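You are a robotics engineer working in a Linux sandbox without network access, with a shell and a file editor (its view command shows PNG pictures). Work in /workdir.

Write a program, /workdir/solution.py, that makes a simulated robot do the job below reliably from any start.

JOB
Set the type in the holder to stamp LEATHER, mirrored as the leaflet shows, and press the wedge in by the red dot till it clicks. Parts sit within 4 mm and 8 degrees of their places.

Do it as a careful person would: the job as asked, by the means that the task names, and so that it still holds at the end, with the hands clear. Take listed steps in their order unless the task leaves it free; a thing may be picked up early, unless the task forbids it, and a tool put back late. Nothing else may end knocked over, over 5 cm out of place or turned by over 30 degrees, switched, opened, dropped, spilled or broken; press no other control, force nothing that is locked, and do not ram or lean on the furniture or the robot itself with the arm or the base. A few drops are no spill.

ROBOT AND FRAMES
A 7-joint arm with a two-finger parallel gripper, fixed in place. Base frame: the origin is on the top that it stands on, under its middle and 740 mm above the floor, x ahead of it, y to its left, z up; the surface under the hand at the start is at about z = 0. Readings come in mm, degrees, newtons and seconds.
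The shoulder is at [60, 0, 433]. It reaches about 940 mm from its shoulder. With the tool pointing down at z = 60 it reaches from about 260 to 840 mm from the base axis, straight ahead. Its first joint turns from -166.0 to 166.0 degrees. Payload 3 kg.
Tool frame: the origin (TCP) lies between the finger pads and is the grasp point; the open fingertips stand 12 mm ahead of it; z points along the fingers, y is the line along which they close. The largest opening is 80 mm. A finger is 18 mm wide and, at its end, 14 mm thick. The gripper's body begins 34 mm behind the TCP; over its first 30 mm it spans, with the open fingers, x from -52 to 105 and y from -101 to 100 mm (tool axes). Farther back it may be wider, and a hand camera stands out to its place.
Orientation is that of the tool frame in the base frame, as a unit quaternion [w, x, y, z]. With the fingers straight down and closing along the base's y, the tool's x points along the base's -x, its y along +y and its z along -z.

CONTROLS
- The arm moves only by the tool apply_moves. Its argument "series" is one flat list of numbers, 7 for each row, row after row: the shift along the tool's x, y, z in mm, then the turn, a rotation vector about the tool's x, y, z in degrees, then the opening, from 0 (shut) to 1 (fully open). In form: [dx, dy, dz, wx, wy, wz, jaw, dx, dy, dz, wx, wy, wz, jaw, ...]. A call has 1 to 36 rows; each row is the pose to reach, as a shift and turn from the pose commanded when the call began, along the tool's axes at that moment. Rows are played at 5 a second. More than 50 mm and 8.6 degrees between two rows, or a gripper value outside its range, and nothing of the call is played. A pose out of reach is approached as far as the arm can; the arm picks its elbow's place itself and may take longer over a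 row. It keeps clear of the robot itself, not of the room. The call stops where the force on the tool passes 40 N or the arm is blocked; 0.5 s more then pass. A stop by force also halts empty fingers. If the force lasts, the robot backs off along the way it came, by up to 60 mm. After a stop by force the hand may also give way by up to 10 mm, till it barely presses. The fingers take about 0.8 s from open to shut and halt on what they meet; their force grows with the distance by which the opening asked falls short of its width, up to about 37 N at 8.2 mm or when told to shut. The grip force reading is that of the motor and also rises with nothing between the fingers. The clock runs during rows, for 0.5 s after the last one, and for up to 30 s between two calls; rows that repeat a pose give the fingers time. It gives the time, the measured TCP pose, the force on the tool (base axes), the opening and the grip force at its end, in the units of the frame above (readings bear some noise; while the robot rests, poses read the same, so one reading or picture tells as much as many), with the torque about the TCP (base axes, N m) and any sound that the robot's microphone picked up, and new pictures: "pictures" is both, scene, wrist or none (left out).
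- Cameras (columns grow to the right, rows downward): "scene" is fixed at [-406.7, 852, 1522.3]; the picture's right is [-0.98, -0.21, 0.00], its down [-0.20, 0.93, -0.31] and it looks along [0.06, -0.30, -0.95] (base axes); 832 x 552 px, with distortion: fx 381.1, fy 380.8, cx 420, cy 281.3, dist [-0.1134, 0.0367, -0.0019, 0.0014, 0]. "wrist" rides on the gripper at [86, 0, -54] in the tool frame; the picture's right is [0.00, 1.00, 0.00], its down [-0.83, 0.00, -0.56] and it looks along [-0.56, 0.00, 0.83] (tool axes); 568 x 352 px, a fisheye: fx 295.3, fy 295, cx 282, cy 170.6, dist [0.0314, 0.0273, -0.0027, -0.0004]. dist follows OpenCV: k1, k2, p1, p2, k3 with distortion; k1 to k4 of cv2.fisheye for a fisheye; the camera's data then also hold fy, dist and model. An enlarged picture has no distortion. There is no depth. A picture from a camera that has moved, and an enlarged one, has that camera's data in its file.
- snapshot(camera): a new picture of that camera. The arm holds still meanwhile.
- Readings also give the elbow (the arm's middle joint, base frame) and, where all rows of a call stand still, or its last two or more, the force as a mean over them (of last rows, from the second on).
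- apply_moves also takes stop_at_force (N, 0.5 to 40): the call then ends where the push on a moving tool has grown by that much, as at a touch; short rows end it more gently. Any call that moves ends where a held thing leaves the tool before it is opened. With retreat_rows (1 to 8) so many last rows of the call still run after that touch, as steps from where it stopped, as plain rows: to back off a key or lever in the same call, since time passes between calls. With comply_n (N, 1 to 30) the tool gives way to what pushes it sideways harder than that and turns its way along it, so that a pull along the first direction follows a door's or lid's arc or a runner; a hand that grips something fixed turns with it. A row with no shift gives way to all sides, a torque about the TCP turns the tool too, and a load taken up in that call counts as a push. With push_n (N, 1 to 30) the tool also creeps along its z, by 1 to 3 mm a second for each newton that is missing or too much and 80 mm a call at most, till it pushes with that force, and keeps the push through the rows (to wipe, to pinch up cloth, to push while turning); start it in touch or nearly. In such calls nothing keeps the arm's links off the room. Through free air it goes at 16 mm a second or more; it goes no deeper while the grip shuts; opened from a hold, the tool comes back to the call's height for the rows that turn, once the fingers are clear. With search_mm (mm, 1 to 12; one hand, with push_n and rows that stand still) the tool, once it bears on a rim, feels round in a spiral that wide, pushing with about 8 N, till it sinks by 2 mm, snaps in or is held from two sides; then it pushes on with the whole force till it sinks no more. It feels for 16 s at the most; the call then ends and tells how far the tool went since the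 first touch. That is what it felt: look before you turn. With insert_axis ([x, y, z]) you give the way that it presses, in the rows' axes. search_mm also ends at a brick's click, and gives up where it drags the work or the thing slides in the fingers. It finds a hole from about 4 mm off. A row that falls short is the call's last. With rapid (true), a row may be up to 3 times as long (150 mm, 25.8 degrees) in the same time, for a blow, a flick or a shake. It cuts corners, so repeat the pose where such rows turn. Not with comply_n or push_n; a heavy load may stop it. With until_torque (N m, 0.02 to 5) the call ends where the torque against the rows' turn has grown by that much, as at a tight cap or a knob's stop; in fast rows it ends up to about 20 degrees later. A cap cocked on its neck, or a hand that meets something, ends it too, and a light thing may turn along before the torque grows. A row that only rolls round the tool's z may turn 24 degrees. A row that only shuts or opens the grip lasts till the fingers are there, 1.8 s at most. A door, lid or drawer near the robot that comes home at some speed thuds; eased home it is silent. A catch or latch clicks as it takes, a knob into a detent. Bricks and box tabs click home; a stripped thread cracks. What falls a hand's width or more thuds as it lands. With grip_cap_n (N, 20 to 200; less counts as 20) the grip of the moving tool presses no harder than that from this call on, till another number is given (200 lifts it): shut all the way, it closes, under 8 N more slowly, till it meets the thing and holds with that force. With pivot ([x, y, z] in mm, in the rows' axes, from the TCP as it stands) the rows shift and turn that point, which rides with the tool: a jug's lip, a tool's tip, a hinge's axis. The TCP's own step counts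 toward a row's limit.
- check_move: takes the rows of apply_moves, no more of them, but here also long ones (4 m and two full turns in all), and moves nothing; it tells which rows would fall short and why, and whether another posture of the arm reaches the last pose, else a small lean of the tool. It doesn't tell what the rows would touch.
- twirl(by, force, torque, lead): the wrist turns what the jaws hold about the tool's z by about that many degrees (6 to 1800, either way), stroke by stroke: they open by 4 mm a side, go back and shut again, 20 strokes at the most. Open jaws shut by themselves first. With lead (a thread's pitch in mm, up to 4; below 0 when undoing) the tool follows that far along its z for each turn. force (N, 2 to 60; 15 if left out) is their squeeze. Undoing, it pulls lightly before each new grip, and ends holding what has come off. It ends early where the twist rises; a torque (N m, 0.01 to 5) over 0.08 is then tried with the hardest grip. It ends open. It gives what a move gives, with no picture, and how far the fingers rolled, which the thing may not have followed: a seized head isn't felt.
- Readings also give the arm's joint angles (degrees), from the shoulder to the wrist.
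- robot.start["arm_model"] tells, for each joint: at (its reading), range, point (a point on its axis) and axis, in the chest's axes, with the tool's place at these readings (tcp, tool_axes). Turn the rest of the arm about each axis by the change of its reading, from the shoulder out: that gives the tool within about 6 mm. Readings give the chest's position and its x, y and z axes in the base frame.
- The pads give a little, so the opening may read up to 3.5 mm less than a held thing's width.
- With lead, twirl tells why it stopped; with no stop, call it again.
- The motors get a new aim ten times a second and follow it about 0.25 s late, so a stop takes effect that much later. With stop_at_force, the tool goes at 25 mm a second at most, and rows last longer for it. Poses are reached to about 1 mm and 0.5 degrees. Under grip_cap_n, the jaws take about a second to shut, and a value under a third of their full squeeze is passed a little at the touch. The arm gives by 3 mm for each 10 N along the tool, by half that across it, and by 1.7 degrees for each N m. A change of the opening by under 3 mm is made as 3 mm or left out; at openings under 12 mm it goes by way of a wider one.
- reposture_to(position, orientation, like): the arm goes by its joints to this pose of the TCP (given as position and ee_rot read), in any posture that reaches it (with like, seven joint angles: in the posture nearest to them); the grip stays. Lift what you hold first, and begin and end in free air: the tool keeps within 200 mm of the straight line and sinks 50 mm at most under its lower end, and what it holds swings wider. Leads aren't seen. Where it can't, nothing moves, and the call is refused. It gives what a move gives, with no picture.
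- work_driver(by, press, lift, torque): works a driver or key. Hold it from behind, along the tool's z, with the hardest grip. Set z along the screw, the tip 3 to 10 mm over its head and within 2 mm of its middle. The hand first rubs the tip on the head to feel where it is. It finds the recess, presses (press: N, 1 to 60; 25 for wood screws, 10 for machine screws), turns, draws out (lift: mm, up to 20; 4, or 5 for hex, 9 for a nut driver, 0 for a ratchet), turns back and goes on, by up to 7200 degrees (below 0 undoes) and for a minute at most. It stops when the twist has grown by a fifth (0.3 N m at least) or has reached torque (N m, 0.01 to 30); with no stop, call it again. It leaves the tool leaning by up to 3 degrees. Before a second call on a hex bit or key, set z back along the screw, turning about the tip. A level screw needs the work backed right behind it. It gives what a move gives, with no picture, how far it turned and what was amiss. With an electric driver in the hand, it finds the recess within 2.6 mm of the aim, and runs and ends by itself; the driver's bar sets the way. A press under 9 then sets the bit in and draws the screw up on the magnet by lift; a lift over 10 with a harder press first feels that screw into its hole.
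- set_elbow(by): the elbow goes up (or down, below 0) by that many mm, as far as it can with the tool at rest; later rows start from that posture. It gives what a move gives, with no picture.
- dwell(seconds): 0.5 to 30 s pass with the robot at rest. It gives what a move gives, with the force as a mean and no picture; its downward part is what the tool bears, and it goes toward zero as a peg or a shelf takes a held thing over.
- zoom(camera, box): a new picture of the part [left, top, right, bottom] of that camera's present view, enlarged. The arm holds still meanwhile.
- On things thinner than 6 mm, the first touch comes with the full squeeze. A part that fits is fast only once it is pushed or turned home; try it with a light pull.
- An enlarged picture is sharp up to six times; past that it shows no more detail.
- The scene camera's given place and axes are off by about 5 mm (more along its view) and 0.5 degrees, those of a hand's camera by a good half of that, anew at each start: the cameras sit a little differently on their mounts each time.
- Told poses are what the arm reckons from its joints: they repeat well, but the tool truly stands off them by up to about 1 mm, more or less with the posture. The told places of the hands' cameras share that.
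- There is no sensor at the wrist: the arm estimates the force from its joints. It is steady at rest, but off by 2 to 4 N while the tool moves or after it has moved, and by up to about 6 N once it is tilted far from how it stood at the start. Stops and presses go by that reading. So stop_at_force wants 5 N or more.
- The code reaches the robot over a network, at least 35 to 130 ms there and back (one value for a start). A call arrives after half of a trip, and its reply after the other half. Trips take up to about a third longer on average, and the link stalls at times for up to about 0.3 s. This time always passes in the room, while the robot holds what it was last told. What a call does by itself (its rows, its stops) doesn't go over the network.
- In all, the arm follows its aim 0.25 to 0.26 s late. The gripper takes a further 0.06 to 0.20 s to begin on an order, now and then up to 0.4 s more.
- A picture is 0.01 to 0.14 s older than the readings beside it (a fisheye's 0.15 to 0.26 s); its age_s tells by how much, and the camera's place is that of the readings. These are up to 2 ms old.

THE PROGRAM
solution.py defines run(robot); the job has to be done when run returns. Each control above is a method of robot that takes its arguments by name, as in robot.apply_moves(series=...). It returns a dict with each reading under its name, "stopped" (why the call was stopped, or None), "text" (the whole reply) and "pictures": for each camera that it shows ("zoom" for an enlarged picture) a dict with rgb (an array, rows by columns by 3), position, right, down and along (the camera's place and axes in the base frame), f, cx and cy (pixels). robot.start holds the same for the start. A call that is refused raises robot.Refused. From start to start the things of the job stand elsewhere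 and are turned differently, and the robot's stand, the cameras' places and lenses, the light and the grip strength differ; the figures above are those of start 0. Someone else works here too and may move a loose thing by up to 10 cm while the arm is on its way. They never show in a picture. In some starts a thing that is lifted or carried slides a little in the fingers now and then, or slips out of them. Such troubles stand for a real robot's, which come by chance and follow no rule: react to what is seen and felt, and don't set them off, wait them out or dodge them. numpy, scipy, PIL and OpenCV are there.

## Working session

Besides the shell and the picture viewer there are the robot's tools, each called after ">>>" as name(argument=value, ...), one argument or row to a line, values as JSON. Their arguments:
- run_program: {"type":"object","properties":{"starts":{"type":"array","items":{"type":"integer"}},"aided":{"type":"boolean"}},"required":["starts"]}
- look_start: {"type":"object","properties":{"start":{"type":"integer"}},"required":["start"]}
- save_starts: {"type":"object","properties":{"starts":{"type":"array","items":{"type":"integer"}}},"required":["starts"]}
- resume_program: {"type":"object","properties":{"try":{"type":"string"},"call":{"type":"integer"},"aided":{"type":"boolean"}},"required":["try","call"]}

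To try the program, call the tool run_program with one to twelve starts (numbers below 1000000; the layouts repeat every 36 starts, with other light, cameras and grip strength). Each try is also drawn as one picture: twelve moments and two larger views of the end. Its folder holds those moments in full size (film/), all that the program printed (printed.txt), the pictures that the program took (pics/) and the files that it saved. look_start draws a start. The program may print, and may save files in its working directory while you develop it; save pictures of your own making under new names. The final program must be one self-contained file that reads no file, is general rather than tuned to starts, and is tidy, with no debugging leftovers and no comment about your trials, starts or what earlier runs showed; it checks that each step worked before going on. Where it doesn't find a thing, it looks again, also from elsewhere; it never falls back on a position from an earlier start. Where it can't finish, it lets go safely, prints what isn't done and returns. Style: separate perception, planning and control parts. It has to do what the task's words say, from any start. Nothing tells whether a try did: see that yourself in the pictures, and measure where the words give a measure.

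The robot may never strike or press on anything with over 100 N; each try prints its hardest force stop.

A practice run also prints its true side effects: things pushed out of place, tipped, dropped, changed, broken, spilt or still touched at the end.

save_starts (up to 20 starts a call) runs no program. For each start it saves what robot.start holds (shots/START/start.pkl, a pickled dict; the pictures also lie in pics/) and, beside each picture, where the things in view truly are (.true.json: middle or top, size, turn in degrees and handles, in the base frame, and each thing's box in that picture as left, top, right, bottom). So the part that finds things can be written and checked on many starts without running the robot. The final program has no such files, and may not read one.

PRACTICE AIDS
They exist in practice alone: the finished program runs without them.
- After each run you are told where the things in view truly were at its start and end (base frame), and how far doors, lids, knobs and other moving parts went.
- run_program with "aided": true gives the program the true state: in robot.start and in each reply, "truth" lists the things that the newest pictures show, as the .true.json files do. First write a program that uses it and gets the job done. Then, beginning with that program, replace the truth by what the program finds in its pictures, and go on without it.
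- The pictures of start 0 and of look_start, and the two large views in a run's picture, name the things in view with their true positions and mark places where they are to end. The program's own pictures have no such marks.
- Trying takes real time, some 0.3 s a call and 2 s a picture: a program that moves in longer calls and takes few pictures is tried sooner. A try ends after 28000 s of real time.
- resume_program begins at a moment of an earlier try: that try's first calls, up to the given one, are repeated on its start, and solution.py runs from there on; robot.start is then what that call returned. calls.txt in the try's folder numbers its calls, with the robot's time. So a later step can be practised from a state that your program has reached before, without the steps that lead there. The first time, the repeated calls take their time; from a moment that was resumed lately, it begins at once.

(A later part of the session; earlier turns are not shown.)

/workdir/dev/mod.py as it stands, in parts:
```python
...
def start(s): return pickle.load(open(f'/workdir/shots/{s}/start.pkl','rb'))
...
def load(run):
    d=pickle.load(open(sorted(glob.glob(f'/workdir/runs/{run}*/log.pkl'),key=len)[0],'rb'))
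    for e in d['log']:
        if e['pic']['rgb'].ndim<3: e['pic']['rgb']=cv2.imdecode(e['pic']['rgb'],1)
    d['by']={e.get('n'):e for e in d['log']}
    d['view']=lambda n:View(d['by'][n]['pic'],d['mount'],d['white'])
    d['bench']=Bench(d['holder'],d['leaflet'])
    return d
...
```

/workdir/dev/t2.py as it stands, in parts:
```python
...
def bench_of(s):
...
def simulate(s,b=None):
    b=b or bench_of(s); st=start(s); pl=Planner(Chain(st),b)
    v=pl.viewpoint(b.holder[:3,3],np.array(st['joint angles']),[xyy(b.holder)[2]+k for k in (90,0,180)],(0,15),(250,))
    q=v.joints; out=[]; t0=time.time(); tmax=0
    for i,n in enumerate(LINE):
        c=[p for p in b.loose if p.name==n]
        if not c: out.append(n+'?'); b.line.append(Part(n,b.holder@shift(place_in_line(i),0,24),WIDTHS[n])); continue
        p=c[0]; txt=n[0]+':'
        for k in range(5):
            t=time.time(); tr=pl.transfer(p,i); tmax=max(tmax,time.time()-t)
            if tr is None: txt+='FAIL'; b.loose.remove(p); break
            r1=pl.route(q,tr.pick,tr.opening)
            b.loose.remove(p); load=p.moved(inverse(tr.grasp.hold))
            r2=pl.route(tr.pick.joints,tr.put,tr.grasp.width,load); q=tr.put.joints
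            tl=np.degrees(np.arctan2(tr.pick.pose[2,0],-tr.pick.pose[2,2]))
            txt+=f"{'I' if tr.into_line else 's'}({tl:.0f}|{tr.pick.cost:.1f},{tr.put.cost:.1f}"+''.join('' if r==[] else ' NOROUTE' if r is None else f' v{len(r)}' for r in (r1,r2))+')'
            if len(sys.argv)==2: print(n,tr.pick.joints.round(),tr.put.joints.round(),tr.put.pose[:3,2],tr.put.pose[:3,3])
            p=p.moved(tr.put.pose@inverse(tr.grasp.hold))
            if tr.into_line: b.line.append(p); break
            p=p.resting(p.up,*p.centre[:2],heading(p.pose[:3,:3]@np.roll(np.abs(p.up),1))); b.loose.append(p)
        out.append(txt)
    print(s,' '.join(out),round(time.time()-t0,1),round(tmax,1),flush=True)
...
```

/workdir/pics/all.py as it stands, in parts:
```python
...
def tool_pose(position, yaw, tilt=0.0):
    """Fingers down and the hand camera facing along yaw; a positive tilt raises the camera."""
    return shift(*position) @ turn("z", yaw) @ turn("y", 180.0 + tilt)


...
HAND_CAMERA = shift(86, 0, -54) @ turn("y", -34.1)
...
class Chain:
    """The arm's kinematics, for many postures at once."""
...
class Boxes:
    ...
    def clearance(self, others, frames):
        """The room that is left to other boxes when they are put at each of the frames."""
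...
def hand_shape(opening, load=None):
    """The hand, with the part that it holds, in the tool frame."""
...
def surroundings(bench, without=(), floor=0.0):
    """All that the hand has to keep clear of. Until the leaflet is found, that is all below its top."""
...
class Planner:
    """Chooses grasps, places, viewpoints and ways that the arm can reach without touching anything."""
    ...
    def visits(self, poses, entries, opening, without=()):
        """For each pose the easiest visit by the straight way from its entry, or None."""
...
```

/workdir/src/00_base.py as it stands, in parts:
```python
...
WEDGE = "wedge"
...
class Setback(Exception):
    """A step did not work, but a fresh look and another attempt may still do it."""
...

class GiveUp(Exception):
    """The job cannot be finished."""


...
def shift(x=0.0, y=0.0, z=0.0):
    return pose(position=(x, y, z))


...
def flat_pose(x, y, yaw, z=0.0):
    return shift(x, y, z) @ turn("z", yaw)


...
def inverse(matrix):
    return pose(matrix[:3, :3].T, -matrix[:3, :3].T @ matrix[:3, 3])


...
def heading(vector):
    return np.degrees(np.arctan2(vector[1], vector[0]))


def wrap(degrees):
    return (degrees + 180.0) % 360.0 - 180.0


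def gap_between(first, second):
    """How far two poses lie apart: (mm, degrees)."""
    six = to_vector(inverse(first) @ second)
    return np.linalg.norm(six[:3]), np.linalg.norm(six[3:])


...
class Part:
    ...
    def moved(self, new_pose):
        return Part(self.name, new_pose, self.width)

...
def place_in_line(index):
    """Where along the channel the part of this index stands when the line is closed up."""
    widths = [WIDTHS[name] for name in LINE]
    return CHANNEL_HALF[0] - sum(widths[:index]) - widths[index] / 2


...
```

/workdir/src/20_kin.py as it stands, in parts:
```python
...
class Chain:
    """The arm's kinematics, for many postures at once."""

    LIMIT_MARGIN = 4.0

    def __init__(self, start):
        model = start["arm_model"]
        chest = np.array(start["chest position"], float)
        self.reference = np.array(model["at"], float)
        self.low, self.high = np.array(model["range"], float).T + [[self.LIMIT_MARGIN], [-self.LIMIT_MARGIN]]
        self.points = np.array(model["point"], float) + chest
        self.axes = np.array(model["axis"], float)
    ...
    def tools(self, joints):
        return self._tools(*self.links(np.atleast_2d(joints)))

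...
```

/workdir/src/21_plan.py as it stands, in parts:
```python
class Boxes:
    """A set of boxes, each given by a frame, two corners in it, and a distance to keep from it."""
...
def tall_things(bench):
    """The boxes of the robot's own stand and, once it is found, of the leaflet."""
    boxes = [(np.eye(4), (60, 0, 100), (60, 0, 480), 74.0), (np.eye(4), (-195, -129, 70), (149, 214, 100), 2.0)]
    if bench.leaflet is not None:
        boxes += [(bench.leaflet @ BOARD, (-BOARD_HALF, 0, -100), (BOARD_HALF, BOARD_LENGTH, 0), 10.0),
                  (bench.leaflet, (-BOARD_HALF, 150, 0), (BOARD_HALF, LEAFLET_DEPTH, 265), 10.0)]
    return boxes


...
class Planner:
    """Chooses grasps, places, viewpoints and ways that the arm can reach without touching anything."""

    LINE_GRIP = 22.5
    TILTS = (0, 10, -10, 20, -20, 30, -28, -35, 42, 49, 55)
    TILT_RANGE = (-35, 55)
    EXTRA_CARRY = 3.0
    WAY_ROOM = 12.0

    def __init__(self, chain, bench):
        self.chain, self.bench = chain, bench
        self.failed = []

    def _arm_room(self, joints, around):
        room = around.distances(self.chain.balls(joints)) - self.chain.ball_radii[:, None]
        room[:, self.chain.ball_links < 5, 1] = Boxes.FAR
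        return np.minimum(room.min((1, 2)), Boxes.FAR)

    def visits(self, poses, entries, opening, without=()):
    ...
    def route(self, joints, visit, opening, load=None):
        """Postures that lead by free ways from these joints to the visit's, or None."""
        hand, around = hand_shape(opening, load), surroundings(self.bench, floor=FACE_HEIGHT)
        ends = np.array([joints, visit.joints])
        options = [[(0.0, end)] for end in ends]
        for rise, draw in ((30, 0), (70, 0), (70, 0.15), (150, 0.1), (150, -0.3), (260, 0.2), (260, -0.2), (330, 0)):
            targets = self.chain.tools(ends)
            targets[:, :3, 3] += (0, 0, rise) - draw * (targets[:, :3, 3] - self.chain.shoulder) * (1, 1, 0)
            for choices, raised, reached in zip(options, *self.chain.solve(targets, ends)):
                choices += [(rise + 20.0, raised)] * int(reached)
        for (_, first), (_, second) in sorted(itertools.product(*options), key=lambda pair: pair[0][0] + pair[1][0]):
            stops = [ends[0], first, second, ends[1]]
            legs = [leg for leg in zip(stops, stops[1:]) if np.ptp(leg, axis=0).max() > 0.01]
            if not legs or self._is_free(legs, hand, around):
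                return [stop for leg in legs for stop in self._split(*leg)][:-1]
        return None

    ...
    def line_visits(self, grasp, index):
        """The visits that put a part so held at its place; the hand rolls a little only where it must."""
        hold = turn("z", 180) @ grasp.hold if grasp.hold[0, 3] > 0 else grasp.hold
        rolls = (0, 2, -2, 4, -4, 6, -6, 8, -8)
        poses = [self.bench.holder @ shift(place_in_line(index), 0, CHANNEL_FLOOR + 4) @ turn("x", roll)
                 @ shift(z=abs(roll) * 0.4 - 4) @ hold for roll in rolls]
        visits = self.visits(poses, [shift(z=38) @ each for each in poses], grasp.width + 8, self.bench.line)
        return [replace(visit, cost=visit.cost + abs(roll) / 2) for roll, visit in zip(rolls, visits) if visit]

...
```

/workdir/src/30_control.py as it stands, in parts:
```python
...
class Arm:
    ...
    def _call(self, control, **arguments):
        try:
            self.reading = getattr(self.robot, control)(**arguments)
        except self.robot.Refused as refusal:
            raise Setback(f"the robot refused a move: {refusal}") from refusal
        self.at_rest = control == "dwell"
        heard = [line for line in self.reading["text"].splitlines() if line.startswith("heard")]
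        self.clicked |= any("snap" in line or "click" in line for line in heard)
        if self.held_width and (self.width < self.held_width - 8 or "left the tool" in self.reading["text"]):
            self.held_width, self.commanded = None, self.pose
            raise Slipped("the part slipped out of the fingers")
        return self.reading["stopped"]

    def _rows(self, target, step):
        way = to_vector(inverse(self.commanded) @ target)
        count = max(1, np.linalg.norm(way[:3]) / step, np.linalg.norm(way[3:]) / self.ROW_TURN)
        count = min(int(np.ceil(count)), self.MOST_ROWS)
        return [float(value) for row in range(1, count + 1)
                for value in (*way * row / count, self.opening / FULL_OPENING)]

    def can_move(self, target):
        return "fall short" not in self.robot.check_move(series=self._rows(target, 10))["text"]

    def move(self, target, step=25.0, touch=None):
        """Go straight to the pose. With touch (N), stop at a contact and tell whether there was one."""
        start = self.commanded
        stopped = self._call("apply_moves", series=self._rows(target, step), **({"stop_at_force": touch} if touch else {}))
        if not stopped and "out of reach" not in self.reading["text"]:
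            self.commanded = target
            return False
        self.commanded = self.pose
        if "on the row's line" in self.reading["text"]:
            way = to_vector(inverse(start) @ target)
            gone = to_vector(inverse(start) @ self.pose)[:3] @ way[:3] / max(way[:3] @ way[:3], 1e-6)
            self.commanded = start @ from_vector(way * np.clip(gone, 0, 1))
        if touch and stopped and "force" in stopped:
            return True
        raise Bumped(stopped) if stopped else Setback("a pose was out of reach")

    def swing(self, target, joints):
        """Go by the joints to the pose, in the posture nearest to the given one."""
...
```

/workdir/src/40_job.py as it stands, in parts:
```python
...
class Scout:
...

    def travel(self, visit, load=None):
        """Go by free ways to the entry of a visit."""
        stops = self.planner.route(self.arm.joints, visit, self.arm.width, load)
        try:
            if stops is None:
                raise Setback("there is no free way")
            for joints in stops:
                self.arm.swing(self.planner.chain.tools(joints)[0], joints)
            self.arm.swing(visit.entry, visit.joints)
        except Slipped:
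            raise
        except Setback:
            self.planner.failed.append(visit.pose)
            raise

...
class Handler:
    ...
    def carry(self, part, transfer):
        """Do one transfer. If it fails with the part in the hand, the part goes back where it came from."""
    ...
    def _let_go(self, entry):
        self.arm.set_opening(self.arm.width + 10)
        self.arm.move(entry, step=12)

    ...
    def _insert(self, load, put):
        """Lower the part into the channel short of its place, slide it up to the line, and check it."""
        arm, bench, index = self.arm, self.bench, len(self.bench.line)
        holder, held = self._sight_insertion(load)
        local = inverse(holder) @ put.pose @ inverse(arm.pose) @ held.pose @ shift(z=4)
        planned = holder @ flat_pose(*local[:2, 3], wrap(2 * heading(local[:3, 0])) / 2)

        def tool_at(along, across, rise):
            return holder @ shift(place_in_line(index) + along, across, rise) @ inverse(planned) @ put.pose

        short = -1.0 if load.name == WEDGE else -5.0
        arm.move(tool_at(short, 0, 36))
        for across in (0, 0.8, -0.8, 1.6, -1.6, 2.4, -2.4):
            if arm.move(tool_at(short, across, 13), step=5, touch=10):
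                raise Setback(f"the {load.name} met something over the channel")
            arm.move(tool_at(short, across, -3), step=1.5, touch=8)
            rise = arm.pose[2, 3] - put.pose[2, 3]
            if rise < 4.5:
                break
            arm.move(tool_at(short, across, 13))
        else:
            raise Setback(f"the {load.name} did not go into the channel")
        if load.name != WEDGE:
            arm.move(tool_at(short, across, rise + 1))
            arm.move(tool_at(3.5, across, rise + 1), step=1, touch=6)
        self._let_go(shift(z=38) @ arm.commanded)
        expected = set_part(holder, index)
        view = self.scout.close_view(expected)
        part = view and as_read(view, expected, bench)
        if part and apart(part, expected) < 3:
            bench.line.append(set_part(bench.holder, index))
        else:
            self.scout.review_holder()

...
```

```bash
cd /workdir; cut -c1-190 runs/021_start2/printed.txt
```

```text
    calibrate -> holder [ 424.2 -204.4] 0.1 leaflet [388.6  74.8] 3 mount [-0.9 -0.4  0.5  0.3  0.  -0. ] t=38
#21 t=38 look_over [ 134.2 -234.9    0. ]
     #23 REFUSED reposture_to it found no way there; nothing moved [-13.5  10.5 -47.  158.5 -73.5  -0.5  89.4] [  -8.6    9.6  -92.   165.  -147.5  -18.    80.6] [  64.9 -190.8  194.4]
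    face -> NO VIEW
#23 t=40 look_over [ 424.2 -234.4    0. ]
    scan -> +K[ 674 -223   11] yaw-5 +E[ 306 -126   12] yaw-8 +wedge[664 -18  10]? +A[ 617 -223   12] yaw-92 +T[ 339 -300   12] yaw50 +R[ 165 -274   12] yaw144 +E[ 576 -194   12] yaw29
#34 t=47 look_over [ 714.2 -233.9    0. ]
    scan -> +P[ 604 -154   11] yaw5 +H[ 640 -117   12] yaw-58
#39 t=52 search L
#39 t=52 look_over [ 134.2 -234.9    0. ]
    scan -> +F[ 174 -224   12] yaw-3 +L[ 138 -194   12] yaw138
#45 t=58 carry L[ 138 -194   12] up[0 0 1] yaw138 LINE tilt -0->-0 cost 4.7 to [ 474.2 -204.3   46.5]
    check -> L[ 137 -193   12] up[0 0 1] yaw138 moved [-0.9  0.2  0. ]
    seen L [-2.3  0.5  0. ]
    channel 0.21
     #60 t=83 _insert [46.9 -0.5 59. ] F [-0.6 -0.2 -0.5] w 17.2  []
     #61 t=85 _insert [47.5 -0.5 47.7] F [-0.1  0.4  1.2] w 17.2 stopped in row 11: the force on the tool cha []
     #63 t=89 _insert [52.6 -0.5 48. ] F [-2.  -1.7  0.5] w 17.2 stopped in row 9: the force on the tool chan []
    seen L [ 1.3 -0.5  0. ]
#67 t=92 carry E[ 306 -126   12] up[0 0 1] yaw-8 LINE tilt -0->-0 cost 2.7 to [ 461.7 -204.3   46.5]
    check -> E[ 308 -127   12] up[0 0 1] yaw-7 moved [ 1.6 -1.   0. ]
    seen E [ 1.  0. -1.]
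    channel -0.11
     #81 t=109 _insert [31.1  0.1 59.5] F [-0.1 -0.2  1.1] w 17.2  []
     #82 t=112 _insert [30.9 -0.1 46.5] F [-0.2 -1.4  1. ] w 17.2 stopped in row 11: the force on the tool cha []
     #84 t=115 _insert [38.6 -0.1 47.1] F [-3.1 -1.1 -0.4] w 17.2  []
    seen E [0.7 0.3 1. ]
#88 t=119 carry A[ 617 -223   12] up[0 0 1] yaw-92 LINE tilt -0->-0 cost 2.0 to [ 448.2 -204.3   46.5]
    check -> A[ 616 -225   12] up[0 0 1] yaw-92 moved [-0.3 -2.   0. ]
    seen A [0.5 0.3 0. ]
    channel 0.13
     #103 t=139 _insert [18.5 -0.1 59.6] F [-0.2 -0.3  0.8] w 17.6  []
     #104 t=142 _insert [18.6  0.1 46.7] F [-0.1 -0.2  1. ] w 17.6 stopped in row 11: the force on the tool cha []
     #106 t=145 _insert [25.   0.2 47.7] F [-4.  -0.7  0.8] w 17.6  []
    seen A [0.7 0.  1. ]
#110 t=149 carry T[ 339 -300   12] up[0 0 1] yaw50 LINE tilt -0->-0 cost 1.7 to [ 431.7 -204.4   46.5]
    check -> T[ 340 -300   12] up[0 0 1] yaw50 moved [0.8 0.9 0. ]
    seen T [1.  0.5 0. ]
    channel 0.03
     #123 t=166 _insert [ 1.6 -0.6 59.1] F [-0.3  0.2  0.3] w 17.2  []
     #124 t=169 _insert [ 1.6 -0.5 46.3] F [-1.  -0.6  1.2] w 17.2 stopped in row 11: the force on the tool cha []
     #126 t=172 _insert [ 8.8 -0.6 47.2] F [-3.4 -1.2 -0.3] w 17.2  []
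    seen T [ 1.  -0.2  0. ]
#130 t=176 carry H[ 640 -117   12] up[0 0 1] yaw-58 LINE tilt -0->-0 cost 1.8 to [ 417.2 -204.4   46.5]
    check -> H[ 641 -119   12] up[0 0 1] yaw-58 moved [ 1.1 -1.3  0. ]
    seen H [0.7 0.5 0. ]
    channel 0.09
     #145 t=195 _insert [-12.7   0.1  59.4] F [-1.5 -0.3  0.5] w 17.6  []
     #146 t=198 _insert [-12.1  -0.5  47.5] F [ 0.2 -0.9  0.4] w 17.6 stopped in row 10: the force on the tool cha []
     #148 t=201 _insert [-5.9 -0.  47.9] F [-3.2 -0.7 -1. ] w 17.6  []
    seen H [1.2 0.  0. ]
#152 t=205 carry E[ 576 -194   12] up[0 0 1] yaw29 LINE tilt -0->-0 cost 1.3 to [ 401.7 -204.4   46.5]
    check -> E[ 577 -195   12] up[0 0 1] yaw29 moved [ 0.7 -0.2  0. ]
    seen E [0.  0.5 0. ]
    channel 0.02
     #166 t=221 _insert [-27.1  -0.2  59.8] F [0.4 0.5 0.3] w 17.2  []
     #167 t=224 _insert [-27.5  -0.3  46.6] F [-0.  -0.6  0.4] w 17.2 stopped in row 11: the force on the tool cha []
     #169 t=227 _insert [-21.    0.   47.3] F [-4.5 -0.3 -0.1] w 17.2  []
    seen E [1.  0.3 0. ]
#173 t=231 carry R[ 165 -274   12] up[0 0 1] yaw144 LINE tilt -0->-0 cost 3.9 to [ 388.2 -204.5   46.5]
    check -> R[ 165 -273   12] up[0 0 1] yaw144 moved [-0.1  1.3  0. ]
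     #182 t=246 _pick [-258.3  -68.5   87.3] F [-0.5  0.3 -0.9] w 0.0 stopped in row 5: the held thing left the to []
Trying again: the part slipped out of the fingers.
#182 t=246 look_over [ 166.  -273.4   87.3]
    scan -> +unrea[ 152 -314   10]?
#187 t=253 examine unrea[ 152 -314   10]?
    scan -> +unrea[ 152 -313   10]? -unrea
    examine -> +R[ 154 -313    9] up[ 0 -1  0] yaw-133 -unrea
#196 t=263 carry R[ 154 -313    9] up[ 0 -1  0] yaw-133 table tilt 0->0 cost 10.4 to [ 244.4 -294.7   16. ]
    check -> R[ 154 -313    9] up[ 0 -1  0] yaw-133 moved [0. 0. 0.]
     #208 t=285 _set_down [-180.5  -89.6   15.9] F [-0.5  0.   1. ] w 23.0 stopped in row 7: the force on the tool chan []
#210 t=288 examine unrea[ 244 -295    9]?
    scan -> +unrea[ 244 -294   10]?
    examine -> +R[ 245 -294    9] up[ 0 -1  0] yaw-158 -unrea
#218 t=294 carry R[ 245 -294    9] up[ 0 -1  0] yaw-158 table tilt -35->55 cost 6.0 to [ 253.7 -296.4   20. ]
    check -> R[ 245 -294    9] up[ 0 -1  0] yaw-158 moved [0. 0. 0.]
     #232 t=323 _set_down [-170.6  -91.9   20.3] F [-1.8 -0.9  2.4] w 14.4 stopped in row 7: the force on the tool chan []
#234 t=326 carry R[ 244 -295   11] up[0 0 1] yaw80 LINE tilt -0->-0 cost 2.1 to [ 388.2 -204.5   46.5]
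    scan -> +R[ 244 -295   11] yaw80
    check -> R[ 244 -293   11] up[0 0 1] yaw80 moved [-0.4  1.6  0. ]
    seen R [1.7 0.5 1. ]
    channel 0.18
     #249 t=347 _insert [-41.8  -0.5  60. ] F [-0.  -0.3 -0.7] w 17.6  []
     #250 t=350 _insert [-42.4  -0.   46.3] F [-0.2 -1.   1. ] w 17.6 stopped in row 11: the force on the tool cha []
     #252 t=354 _insert [-35.   -0.1  47.2] F [-2.4 -1.1 -1.2] w 17.6  []
    seen R [ 0.3 -0.2  0. ]
    read_line -> L[0.3 0. ] E[0.3 0. ] A[0.2 0.2] T[0.2 0.2] H[0.  0.3] E[0.  0.7] R[-1.2  0.7]
#260 t=361 examine wedge[664 -18  10]?
    examine -> +wedge[666 -18   8] up[1 0 0] yaw35 -wedge
#282 t=403 carry wedge[666 -18   8] up[1 0 0] yaw35 table tilt 0->0 cost 11.3 to [544.  -99.2  16. ]
    check -> wedge[666 -18   8] up[1 0 0] yaw35 moved [0. 0. 0.]
     #294 t=426 _set_down [120.2 104.9  15.9] F [-0.8  0.1  0.5] w 20.3 stopped in row 8: the force on the tool chan []
#296 t=429 examine wedge[544 -99   8]?
    scan -> +wedge[544 -99   8]?
    examine -> +wedge[ 543 -100    8] up[1 0 0] yaw-29 -wedge
#306 t=446 carry wedge[ 543 -100    8] up[1 0 0] yaw-29 table tilt -35->55 cost 6.0 to [ 254.9 -294.7   20. ]
    check -> wedge[ 543 -100    8] up[1 0 0] yaw-29 moved [0. 0. 0.]
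     #317 t=469 travel [109.5  50.4 100.3] F [-1.5 -2.6  1.4] w 0.0 the held thing left the tool; the commanded  []
Trying again: the part slipped out of the fingers.
#317 t=469 look_over [ 533.6 -153.8  100.3]
    scan -> +wedge[ 591 -187   10]?
    read_line -> L[0.3 0. ] E[0.3 0. ] A[0.2 0.3] T[0.2 0.2] H[0.  0.3] E[0.  0.7] R[-1.2  0.7]
#324 t=478 examine wedge[ 591 -187   10]?
    examine -> +wedge[ 593 -187    8] up[1 0 0] yaw-54 -wedge
#340 t=514 carry wedge[ 593 -187    8] up[1 0 0] yaw-54 table tilt -35->55 cost 5.7 to [ 254.9 -294.7   20. ]
    check -> wedge[ 593 -187    8] up[1 0 0] yaw-54 moved [0. 0. 0.]
     #354 t=544 _set_down [-169.3  -90.3   19.4] F [-1.  -2.5  1.1] w 17.2 stopped in row 9: the force on the tool chan []
#356 t=546 examine wedge[ 244 -295   10]?
    scan -> +wedge[ 244 -295   10]?
    examine -> +wedge[ 245 -295   10] yaw1 -wedge
#364 t=555 carry wedge[ 245 -295   10] up[0 0 1] yaw1 LINE tilt -0->-0 cost 1.3 to [ 373.2 -204.5   46.5]
    check -> wedge[ 245 -295   10] up[0 0 1] yaw1 moved [0. 0. 0.]
    seen wedge [ 1.3  0.6 -3.6]
    channel 0.31
     #378 t=572 _insert [-53.5  -0.5  59.4] F [-0.2 -1.3  1.5] w 17.2  []
     #379 t=574 _insert [-53.7  -0.3  53.5] F [0.  0.2 0.2] w 17.2 stopped in row 6: the force on the tool chan []
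     #381 t=576 _insert [-53.7   0.7  59.9] F [-1.2 -0.2 -0.4] w 17.2  []
     #382 t=579 _insert [-52.3  -0.2  48.6] F [ 2.3 -2.6  1.8] w 17.2 stopped in row 11: the force on the tool cha []
    seen wedge [ 0.6  0.2 -5. ]
#386 t=582 press_wedge 
     #387 t=584 press_wedge [-53.6   0.5  85.9] F [-0.9  0.1 -0.9] w 0.0  []
     #388 t=585 travel [-53.6  -0.4  95.2] F [-0.6  0.3  0.7] w 0.0  []
     #389 t=587 press_wedge [-53.7  -0.2  65.3] F [0.3 0.7 0.9] w 0.0  []
     #390 t=590 press_wedge [-53.4  -0.   57.3] F [-0.5  0.4  3.7] w 0.0 stopped in row 15: the force on the tool cha ['heard: snap']
     #391 t=591 press_wedge [-53.6   0.2  95.3] F [-1.  -0.2  1.4] w 0.0  []
    read_line -> L[0.3 0. ] E[0.3 0. ] A[0.2 0.2] T[0.2 0.2] H[0.  0.3] E[0.  0.7] R[-1.   0.5] w[-2.7  0.6]
Done: the line is set for LEATHER, mirrored, and the wedge has clicked.
calls 394 pics 100 t 594.7 cpu 49
```

```bash
cd /workdir; python3 - <<'E'
import re
def sub(f,a,b,n=1):
    s=open(f).read(); assert s.count(a)>=1,(f,a); open(f,'w').write(s.replace(a,b) if n==0 else s.replace(a,b,n))
sub('src/20_kin.py','LIMIT_MARGIN = 4.0','LIMIT_MARGIN = 5.0')
P='src/21_plan.py'
sub(P,'(60, 0, 480), 74.0)','(60, 0, 480), 92.0)')
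sub(P,"room[:, self.chain.ball_links < 5, 1] = Boxes.FAR","room[:, self.chain.ball_links < 3, 1] = Boxes.FAR")
sub(P,"""        for rise, draw in ((30, 0), (70, 0), (70, 0.15), (150, 0.1), (150, -0.3), (260, 0.2), (260, -0.2), (330, 0)):
""","""        for rise, draw in self.DETOURS:
""")
sub(P,"""    WAY_ROOM = 12.0
""","""    WAY_ROOM = 12.0
    DETOURS = ((30, 0), (30, -0.12), (70, 0), (70, 0.15), (70, -0.2), (150, 0.1), (150, -0.3),
               (260, 0.2), (260, -0.2), (330, 0))  # how far to rise, and by what share to draw in
""")
sub(P,"rolls = (0, 2, -2, 4, -4, 6, -6, 8, -8)","rolls = range(-12, 13, 2)")
sub(P,"[shift(z=38) @ each for each in poses]","[each @ shift(z=-38) for each in poses]")
B='src/00_base.py'
sub(B,'''class GiveUp(Exception):''','''class Refusal(Setback):
    """The robot has refused a move; nothing has moved."""


class GiveUp(Exception):''')
C='src/30_control.py'
sub(C,'raise Setback(f"the robot refused a move: {refusal}")','raise Refusal(f"the robot refused a move: {refusal}")')
sub(C,'''    def can_move(self, target):
        return "fall short" not in self.robot.check_move(series=self._rows(target, 10))["text"]

''','')
sub(C,'''        if not stopped and "out of reach" not in self.reading["text"]:
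''','''        if not stopped and ("out of reach" not in self.reading["text"] or max(gap_between(self.pose, target)) < 2):
''')
J='src/40_job.py'
sub(J,'''            for joints in stops:
                self.arm.swing(self.planner.chain.tools(joints)[0], joints)
            self.arm.swing(visit.entry, visit.joints)
''','''            for joints in stops:
                self._swing(joints)
            self._swing(visit.joints, visit.entry)
''')
sub(J,'''    def travel(self, visit, load=None):''','''    def _swing(self, joints, target=None):
        """Go by the joints to a posture. A way that the robot refuses is gone in halves, a short one straight."""
        arm = self.arm
        target = self.planner.chain.tools(joints)[0] if target is None else target
        try:
            arm.swing(target, joints)
        except Refusal:
            distance, angle = gap_between(arm.pose, target)
            if distance < 50 and angle < 15:
                arm.move(target)
            else:
                self._swing((arm.joints + joints) / 2)
                self._swing(joints, target)

    def travel(self, visit, load=None):''')
sub(J,'''        local = inverse(holder) @ put.pose @ inverse(arm.pose) @ held.pose @ shift(z=4)
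        planned = holder @ flat_pose(*local[:2, 3], wrap(2 * heading(local[:3, 0])) / 2)

        def tool_at(along, across, rise):
            return holder @ shift(place_in_line(index) + along, across, rise) @ inverse(planned) @ put.pose

        short = -1.0 if load.name == WEDGE else -5.0
        arm.move(tool_at(short, 0, 36))
''','''        planned = carry(inverse(holder) @ put.pose @ inverse(arm.pose) @ held.pose, (0, 0, 4))

        def tool_at(along, across, rise):
            change = (place_in_line(index) + along - planned[0], across - planned[1], rise)
            return shift(*holder[:3, :3] @ change) @ put.pose

        short = -1.0 if load.name == WEDGE else -5.0
        arm.move(tool_at(short, 0, 0) @ shift(z=-36))
''')
sub(J,"self._let_go(shift(z=38) @ arm.commanded)","self._let_go(arm.commanded @ shift(z=-38))")
E
grep -n "out of reach" -r runs/*/printed.txt | head -3; python3 dev/t2.py 0; python3 dev/t2.py 25;
```

```text
runs/010_start1/printed.txt:42:out of reach, approached as far as the arm can: row 12 (row 12: the arm is stretched; short by 40.0 mm and 0.0 degrees)Traceback (most recent call last):
  File "/workdir/dev/t2.py", line 47, in <module>
    for s in map(int,sys.argv[1:]) if len(sys.argv)>1 else range(36): simulate(s)
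                                                                      ~~~~~~~~^^^
  File "/workdir/dev/t2.py", line 27, in simulate
    q=v.joints; out=[]; t0=time.time(); tmax=0
      ^^^^^^^^
AttributeError: 'NoneType' object has no attribute 'joints'
Traceback (most recent call last):
  File "/workdir/dev/t2.py", line 47, in <module>
    for s in map(int,sys.argv[1:]) if len(sys.argv)>1 else range(36): simulate(s)
                                                                      ~~~~~~~~^^^
  File "/workdir/dev/t2.py", line 27, in simulate
    q=v.joints; out=[]; t0=time.time(); tmax=0
      ^^^^^^^^
AttributeError: 'NoneType' object has no attribute 'joints'
```

```bash
cd /workdir; cat > dev/t14.py <<'E'
from t2 import *
s=int(sys.argv[1]); b=bench_of(s); st=start(s); pl=Planner(Chain(st),b)
tgt=carry(b.holder,(0,0,20))
for dist in (160,200,260,300,380):
    print('dist',dist)
    for tilt in (-15,0,15,30):
        line=''
        for yaw in range(-180,180,30):
            T=tool_pose(tgt,yaw,tilt)@shift(*-carry(HAND_CAMERA,(0,0,dist)))
            v,=pl.visits(T,T,80)
            room=surroundings(b).clearance(hand_shape(80),T[None])[0]
            line+=' %5s'%('%.1f'%v.cost if v else 'hand' if room<=5 else 'arm')
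        print('  %4d'%tilt,line)
E
python3 dev/t14.py 0
```

```text
dist 160
   -15    2.6   2.2   1.9  hand  hand  hand  hand  hand  hand  hand   2.8   1.7
     0    1.3   1.3  hand  hand  hand  hand  hand  hand  hand  hand  hand   1.3
    15   hand  hand  hand  hand  hand   1.7   1.9   2.1   2.1  hand  hand  hand
    30   hand  hand  hand  hand   1.6   0.6   0.1   0.3   1.1  hand  hand  hand
dist 200
   -15    1.9   1.9   3.0  hand  hand  hand  hand  hand  hand  hand   2.7   2.0
     0    1.6   1.6   2.1  hand  hand  hand  hand  hand  hand  hand  hand   1.7
    15    arm  hand  hand  hand  hand   3.0   2.9   2.6  hand  hand  hand  hand
    30   hand  hand  hand  hand   2.5   1.2   0.5   0.8   1.4  hand  hand  hand
dist 260
   -15    1.4   0.8   2.7   2.5  hand  hand  hand  hand  hand  hand   3.0   1.1
     0    3.3   3.3   2.7  hand  hand  hand  hand  hand  hand  hand   2.6   3.0
    15    arm   arm  hand  hand  hand   4.3  hand  hand  hand  hand  hand  hand
    30   hand  hand  hand  hand   arm   2.6   1.0   1.8   4.2  hand  hand  hand
dist 300
   -15   hand   0.1   1.0   arm  hand  hand  hand  hand  hand  hand   2.6   0.4
     0    3.4   3.4   3.5  hand  hand  hand  hand  hand  hand  hand   3.2   3.5
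    15    3.1   3.4  hand  hand  hand  hand  hand  hand  hand  hand  hand   3.3
    30   hand  hand  hand  hand   arm   2.7   1.1   2.0   6.1  hand  hand  hand
dist 380
   -15   hand   0.1   0.2   1.2   arm  hand  hand  hand  hand   6.4   0.2  hand
     0    2.1   9.0   8.4   arm  hand  hand  hand  hand  hand  hand   arm   4.4
    15    arm   arm  hand  hand  hand  hand  hand  hand  hand  hand  hand   arm
    30   hand  hand  hand  hand   7.5   1.9   0.8   1.1   4.9  hand  hand  hand
```

```bash
cd /workdir; sed -i 's/for k in (90,0,180)\],(0,15),(250,))/for k in (90,0,180,-90)],(0,15,30),(250,))/' dev/t2.py; python3 dev/t2.py 0;  (python3 dev/t2.py $(seq 1 2 35) > pics/a.txt &  python3 dev/t2.py $(seq 0 2 34) > pics/b.txt; wait); cat pics/a.txt pics/b.txt | sort -n | sed -E 's/I\(-?0\|0\.[0-9],0\.[0-9]\)/ok/g'
```

```text
L [ 54.  26.  -0. 157.  -0.  -2.  10.] [  2.  27.  10. 160. 117.  -3. -16.] [-0.14 -0.   -0.99] [248.82 -26.5   49.49]
E [  64.   24.    0.  167.    0.  -11. -151.] [  5.  27.  10. 160. 117.  -3. -13.] [-0.14 -0.   -0.99] [248.82 -14.    49.49]
A [-41.  24.  -0. 165.   0.  -9. 103.] [  8.  26.  11. 160. 117.  -3.  -9.] [-0.14 -0.   -0.99] [248.82  -0.5   49.49]
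T [ 51.  25.  -4. 155.  -5.  30.  -3.] [ 35.  33.  10. 134.  10.  41.  15.] [-0.47 -0.17 -0.87] [290.8  293.5   17.67]
T [  52.   26.   -0.  155.    0.   -1. -148.] [ 11.  26.  12. 161. 116.  -2.  -4.] [-0.14 -0.   -0.99] [248.82  16.    49.49]
H [-65.  27.  -0. 151.  -0.   1. -78.] [  13.   26.   13.  161.  115.   -3. -179.] [-0.14  0.   -0.99] [248.82  30.5   49.49]
E [-51.  27.  20. 159.  11.  -1.  56.] [ 51.  27.   0. 148.   0.  15.   1.] [-0.11 -0.13 -0.98] [290.8  293.5   16.56]
E [ 52.  26.  -0. 155.  -0.  -1. -88.] [ -20.   34.   44.  169.   72.  -21. -140.] [-0.14  0.   -0.99] [248.82  46.    49.49]
R [  79.   25.   -0.  159.    0.   -4. -114.] [ -15.   32.   42.  169.   71.  -19. -135.] [-0.14  0.   -0.99] [248.82  59.5   49.49]
wedge [-122.   39.   43.  155.   36.   12. -149.] [-35.  49. -13. 112. -14.  71. -18.] [-0.77  0.28 -0.57] [ 240.67 -340.09   20.  ]
wedge [-63.  26.  -0. 155.  -0.  -1. -43.] [  -9.   31.   40.  169.   70.  -16. -130.] [-0.14  0.   -0.99] [248.82  74.5   49.49]
0 L:I(-0|0.0,5.9 v1) E:I(-0|0.6,5.9 v2) A:I(-0|0.3,5.9 NOROUTE NOROUTE) T:s(30|2.4,11.7)I(-0|0.0,5.9 v1 v1) H:I(-0|0.0,5.9 v1 NOROUTE) E:s(10|1.7,11.7 v1 v2)I(-0|0.0,7.1) R:I(-0|0.0,7.0 v1 v1) w:s(-35|3.2,1.5 v1 v2)I(-0|0.0,6.9 v1 NOROUTE) 9.2 1.1
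0 L:I(-0|0.0,5.9 v1) E:I(-0|0.6,5.9 v2) A:I(-0|0.3,5.9 NOROUTE NOROUTE) T:s(30|2.4,11.7)I(-0|0.0,5.9 v1 v1) H:I(-0|0.0,5.9 v1 NOROUTE) E:s(10|1.7,11.7 v1 v2)I(-0|0.0,7.1) R:I(-0|0.0,7.0 v1 v1) w:s(-35|3.2,1.5 v1 v2)I(-0|0.0,6.9 v1 NOROUTE) 9.2 1.1
1 L:I(-0|0.3,1.0) E:I(-0|0.0,1.0) A:I(-0|0.0,1.0 v1) T:I(-0|1.2,1.0) H:I(-0|0.0,1.0 v1) E:I(-0|0.0,1.0 v1) R:I(-0|1.1,1.0) w:s(-35|2.9,2.3 v1 v2)I(-0|0.6,1.0 v1) 1.4 0.3
2 L:I(-0|1.7,1.0) E:I(-0|1.7,1.0) A:I(-0|0.0,1.0 v1) T:I(-0|0.0,1.0) H:I(-0|0.0,1.0 v1) E:I(-0|0.0,1.0 v1) R:I(-0|1.1,1.0) w:s(0|1.3,10.6 v1)s(-35|2.3,3.3 v2)I(-0|0.0,1.0 v1) 3.4 0.9
3 L:s(0|0.5,4.9)I(-0|0.0,1.0 v1) E:I(-0|0.0,1.0) A:I(-0|0.0,1.0) T:I(-0|0.0,1.0) H:I(-0|0.0,1.0 v1) E:I(-0|0.0,1.0) R:I(-0|0.0,1.0) w:s(-10|1.3,10.2)s(49|4.0,0.4 v1 v1)I(-0|0.0,1.0) 2.8 1.3
4 L:I(-0|0.0,1.0) E:I(-0|0.0,1.0) A:I(-0|0.7,1.0) T:I(-0|0.0,1.0) H:I(-0|0.0,1.0 v1) E:I(-0|0.0,1.0) R:I(-0|0.0,1.0) w:s(-35|2.7,1.7 v1 v2)I(-0|0.0,1.0 v1) 1.3 0.5
5 L:I(-0|0.0,1.0 v1 v2) E:s(0|0.5,5.9)I(-0|0.0,1.0) A:s(-28|2.7,6.0)I(-0|0.0,1.0) T:I(-0|1.1,1.0) H:I(-0|0.0,1.0 v1 v1) E:I(-0|0.0,1.0) R:I(-0|0.0,1.0) w:s(-28|3.9,1.5 v1 v1)I(-0|0.0,1.0 v1) 3.6 1.4
6 L:I(-0|0.0,1.0 v1) E:I(-0|0.0,1.0) A:I(-0|0.0,1.0 v1) T:I(-0|0.6,1.0) H:I(-0|0.0,1.0 v1) E:I(-0|0.0,1.0) R:I(-0|0.7,1.0) w:s(-0|0.5,9.6 v1)s(49|4.0,1.0 v1 v3)I(-0|0.0,1.0 v1) 3.4 1.1
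7 L:s(0|1.8,4.7)I(-0|0.0,1.0) E:I(-0|0.0,1.0) A:s(10|1.4,5.1)I(-0|0.0,1.0) T:I(-0|0.0,1.0) H:I(-0|0.0,1.0 v1) E:I(-0|0.0,1.0 v1) R:I(-0|1.2,1.0) w:s(-35|3.7,1.5 v1 v2)I(-0|0.0,1.0 v1) 4.6 1.6
8 L:s(0|5.5,5.6)I(-0|0.0,1.0) E:I(-0|0.0,1.0) A:I(-0|0.0,1.0 v1) T:I(-0|0.0,1.0) H:I(-0|0.0,1.0 v1) E:I(-0|0.0,1.0 v1) R:I(-0|1.2,1.0) w:s(-35|2.7,1.7 v1 v3)I(-0|0.0,1.0 v1 v1) 1.9 0.6
9 L:I(-0|0.4,1.0) E:s(0|0.5,4.9)I(-0|0.0,1.0) A:I(-0|0.0,1.0 v1) T:I(-0|0.4,1.0) H:s(-20|1.8,5.3)I(-0|0.0,1.0 v1) E:I(-0|0.0,1.0 v1) R:I(-0|0.6,1.0) w:s(-35|2.8,1.7 v1 v3)I(-0|0.0,1.0 v1 v1) 3.3 1.4
10 L:I(-0|0.9,1.0) E:s(-10|1.6,5.4)I(-0|0.0,1.0) A:I(-0|0.0,1.0 v1) T:I(-0|0.8,1.0) H:I(-0|0.0,1.0 v1) E:I(-0|0.0,1.0) R:s(0|0.5,5.2 v1 v2)I(-0|0.0,1.0 v1) w:s(-35|2.7,1.6 v1 v2)I(-0|0.0,1.0 v1 v1) 2.7 0.6
11 L:I(-0|1.3,1.1) E:I(-0|0.3,1.0) A:I(-0|0.0,1.0 v1) T:I(-0|0.0,1.0) H:I(-0|0.0,1.0 v1) E:I(-0|0.0,1.6 v1) R:I(-0|0.4,1.0) w:s(-0|0.5,8.8)s(49|3.6,0.2 v1 v1)I(-0|0.0,1.0 v1) 4.0 1.7
12 L:I(-0|0.1,1.0) E:I(-0|0.0,1.0) A:I(-0|0.0,1.0 v1) T:I(-0|0.3,1.0) H:s(49|3.5,5.2 v1 v1)I(-0|0.0,1.0 v1) E:I(-0|0.0,1.0 v1) R:I(-0|1.2,1.0) w:s(20|2.5,10.6 v1 v1)s(49|3.9,0.5 v1)I(-0|0.0,1.0) 4.5 1.8
13 L:I(-0|0.5,1.0) E:s(0|2.0,4.7 v1 v1)I(-0|0.0,1.0) A:I(-0|1.9,1.0 v1) T:s(0|0.9,4.8 v1)I(-0|0.0,1.0) H:s(-28|2.4,5.7)I(-0|0.0,1.0 v1) E:I(-0|0.0,1.0 v1) R:I(-0|1.1,1.1) w:s(-28|3.9,0.8 v1 v1)I(-0|0.0,1.0 v1 v1) 5.4 1.3
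14 L:I(-0|0.0,1.0) E:I(-0|0.3,1.0 v1) A:I(-0|0.0,1.0 v1) T:I(-0|0.3,1.0) H:I(-0|0.0,1.0 v1) E:I(-0|0.0,1.0) R:I(-0|1.4,1.0 v1) w:s(-35|2.9,1.4 v1 v2)I(-0|0.0,1.0 v1) 2.4 1.0
15 L:s(-28|2.5,6.8)I(-0|0.0,1.0) E:I(-0|1.1,1.0) A:I(-0|0.0,1.0 v1) T:I(-0|1.6,1.0) H:s(-20|2.3,5.8 v1)I(-0|0.0,1.0) E:I(-0|0.0,1.0 v1) R:I(-0|0.8,1.0) w:s(-35|3.3,2.0 v1 v1)I(-0|0.0,1.0 v1) 4.5 1.4
16 L:I(-0|0.0,1.0 v1 v1) E:s(0|3.4,5.3)I(-0|0.0,1.0) A:I(-0|0.0,1.0 v1) T:s(42|5.6,6.7 v1 v1)I(-0|0.0,1.0 v1 v1) H:I(-0|0.0,1.0 v1 v1) E:I(-0|0.0,1.3 v1) R:I(-0|0.4,1.6 v1 v1) w:s(49|4.5,0.0 v2 v2)I(-0|0.0,1.8 v1) 2.7 0.4
17 L:I(-0|0.4,1.0) E:s(0|0.5,6.0)I(-0|0.0,1.0) A:I(-0|0.0,1.0) T:I(-0|0.0,1.0) H:I(-0|0.0,1.0 v1) E:I(-0|0.0,1.0) R:I(-0|1.1,1.0) w:s(-35|3.7,1.6 v1 v1)I(-0|0.0,1.0 v1) 3.3 1.8
18 L:I(-0|0.5,1.0) E:I(-0|0.0,1.0) A:I(-0|0.0,1.0) T:I(-0|0.0,1.0) H:I(-0|0.0,1.0 v1) E:I(-0|0.0,1.0) R:I(-0|1.2,1.0) w:s(-35|2.8,1.4 v1 v1)I(-0|0.0,1.0 v1) 1.3 0.4
19 L:I(-0|0.0,1.0) E:I(-0|0.0,1.0) A:I(-0|0.0,1.0 v1) T:I(-0|0.3,1.0 v1) H:I(-0|0.0,1.0 v1) E? R:I(-0|1.0,1.0) w:s(-35|2.7,1.4 v1 v2)I(-0|0.0,1.0 v1) 1.2 0.4
20 L:I(-0|1.4,1.0) E:s(-20|3.0,5.6)I(-0|0.0,1.0) A:I(-0|1.7,1.0 v1) T:I(-0|0.3,1.0) H:I(-0|0.0,1.0 v1) E:I(-0|0.0,1.0 v1) R:s(0|1.7,4.8)I(-0|0.0,1.0) w:s(-35|2.4,2.2 v1 v2)I(-0|0.0,1.0 v1) 3.7 1.2
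21 L:I(-0|0.9,1.0) E:I(-0|0.8,1.0) A:I(-0|0.0,1.0) T:I(-0|0.0,1.0) H:I(-0|0.0,1.0 v1) E:I(-0|0.0,1.0 v1) R:s(55|3.8,5.5 v1 v1)I(-0|0.0,1.0 v1) w:s(-35|2.8,1.4 v1 v2)I(-0|0.0,1.0 v1) 2.6 1.2
22 L:I(-0|1.8,1.0) E:I(-0|0.0,1.0) A:I(-0|0.0,1.0) T:I(-0|0.3,1.0) H:s(-20|2.1,6.0)I(-0|0.0,1.0) E:I(-0|0.0,1.0 v1) R:I(-0|1.4,1.0) w:s(-35|2.7,1.7 v1 v3)I(-0|0.0,1.0 v1 v1) 3.9 1.5
23 L:I(-0|0.0,1.0) E:I(-0|0.3,1.0) A:I(-0|0.0,1.0 v1) T:s(0|1.4,4.8)I(-0|0.0,1.0 v1) H:I(-0|0.0,1.0 v1) E:I(-0|0.0,1.0) R:I(-0|1.9,1.0) w:s(-35|2.6,1.5 v1 v2)I(-0|0.0,1.0 v1 v1) 3.0 0.8
24 L:I(-0|0.4,1.0) E:I(-0|1.1,1.0) A:I(-0|0.0,1.0) T:I(-0|1.1,1.0) H:I(-0|0.0,1.0 v1) E:I(-0|0.0,1.0 v1) R:I(-0|1.2,1.0) w:s(-0|0.7,8.8 v1)s(49|3.9,0.2 v1 v1)I(-0|0.0,1.0 v1) 2.7 1.2
25 L:s(42|6.0,9.6 v1)I(-0|0.0,3.8 v1) E:I(-0|1.2,4.2) A:I(-0|0.0,4.3) T:I(-0|2.4,4.3) H:I(-0|0.0,4.3) E:s(49|2.3,8.9 v1)I(-0|0.0,4.3 v1) R:I(-0|0.4,4.3) w:s(0|0.5,9.2)s(-35|3.0,1.4 v1 v1)I(-0|0.0,4.3 v1) 6.1 1.2
26 L:s(-10|4.7,5.4)I(-0|0.0,1.0) E:s(0|3.1,5.8)I(-0|0.0,1.0) A:I(-0|0.0,1.0 v1) T:s(49|2.5,6.0 v1 v1)I(-0|0.0,1.3 v1 v1) H:I(-0|0.0,1.6 v1 v1) E:I(-0|0.0,1.9 v1) R:I(-0|0.0,2.4) w:s(-35|2.8,2.1 v1 v2)I(-0|0.0,2.6 v1 v1) 4.4 1.2
27 L:I(-0|0.4,1.0) E:s(10|1.6,5.6)I(-0|0.0,1.0) A:I(-0|0.0,1.0 v1) T:I(-0|0.0,1.0) H:I(-0|0.0,1.0 v1) E:I(-0|0.0,1.0 v1) R:s(0|2.0,5.4)I(-0|0.0,1.0) w:s(0|0.5,9.8)s(-35|2.3,2.5 v1)I(-0|0.0,1.0 v1) 3.4 0.8
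28 L:I(-0|1.1,1.0) E:s(0|1.7,4.7)I(-0|0.0,1.0) A:I(-0|0.0,1.0) T:I(-0|0.0,1.0) H:s(-10|1.3,5.2)I(-0|0.0,1.0) E:I(-0|0.0,1.0 v1) R:s(-20|2.1,5.5 v1)I(-0|0.0,1.0 v1) w:s(-28|4.2,1.0 v1 v2)I(-0|0.0,1.0 v1 v1) 5.3 1.3
29 L:I(-0|1.3,1.0) E:I(-0|0.0,1.0) A:I(-0|0.0,1.0) T:I(-0|0.0,1.0) H:I(-0|0.0,1.0 v1) E:I(-0|1.7,1.0) R:I(-0|1.2,1.0) w:s(-35|2.7,1.5 v1 v2)I(-0|0.0,1.0 v1) 1.3 0.5
30 L:I(-0|0.0,1.0) E:I(-0|0.0,1.0) A:I(-0|0.0,1.0) T:I(-0|1.6,1.0 v1) H:I(-0|0.0,1.0 v1) E:I(-0|0.0,1.0 v1) R:I(-0|1.4,1.0) w:s(-28|4.2,0.6 v1 v1)I(-0|0.0,1.0 v1) 2.4 1.0
31 L:I(-0|1.3,1.0) E:s(0|0.5,4.6)I(-0|0.0,1.0) A:I(-0|0.0,1.0 v1) T:I(-0|0.0,1.0) H:s(49|4.2,5.4 v1)I(-0|0.0,1.0 v1) E:I(-0|0.0,1.0 v1) R:s(49|2.9,4.6 v1)I(-0|0.0,1.0 v1) wedge? 3.8 1.4
32 L:s(0|0.8,4.8)I(-0|0.0,1.0) E:I(-0|0.4,1.0 v1) A:I(-0|0.0,1.0 v1) T:I(-0|0.0,1.0) H:s(-28|2.4,5.7 v1)I(-0|0.0,1.0) E:I(-0|0.0,1.0) R:s(-35|2.3,6.5 v1)I(-0|0.0,1.0) w:s(-28|3.5,0.6 v1 v1)I(-0|0.0,1.0 v1) 4.8 1.6
33 L:I(-0|0.1,1.0) E:s(55|9.9,6.5 v3 v2)I(-0|0.0,1.0 v1) A:I(-0|0.0,1.0 v1) T:I(-0|0.2,1.0 v1) H:s(-10|1.4,5.1 v1)I(-0|0.0,1.0) E:I(-0|0.0,1.0 v1) R:I(-0|2.7,1.0) w:s(0|0.5,8.9)s(-35|2.2,1.4 v1)I(-0|0.0,1.0 v1) 6.2 1.4
34 L:I(-0|0.6,1.0) E:I(-0|0.0,1.0) A:I(-0|0.0,1.0 v1) T:I(-0|0.5,1.0 v1) H:I(-0|0.0,1.0 v1) E:I(-0|0.0,1.0) R:I(-0|3.7,1.0 v1) w:s(-35|3.0,1.6 v1 v1)I(-0|0.0,1.0 v1) 2.3 1.0
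35 L:I(-0|1.3,1.0) E:I(-0|0.6,1.0 v1) A:I(-0|0.0,1.0 v1) T:I(-0|0.0,1.0) H:I(-0|0.0,1.0 v1) E:I(-0|0.0,1.0 v1) R:I(-0|1.1,1.0) w:s(0|0.5,8.8 v1)s(-35|2.2,1.2 v1)I(-0|0.0,1.0 v1) 2.9 1.4
```

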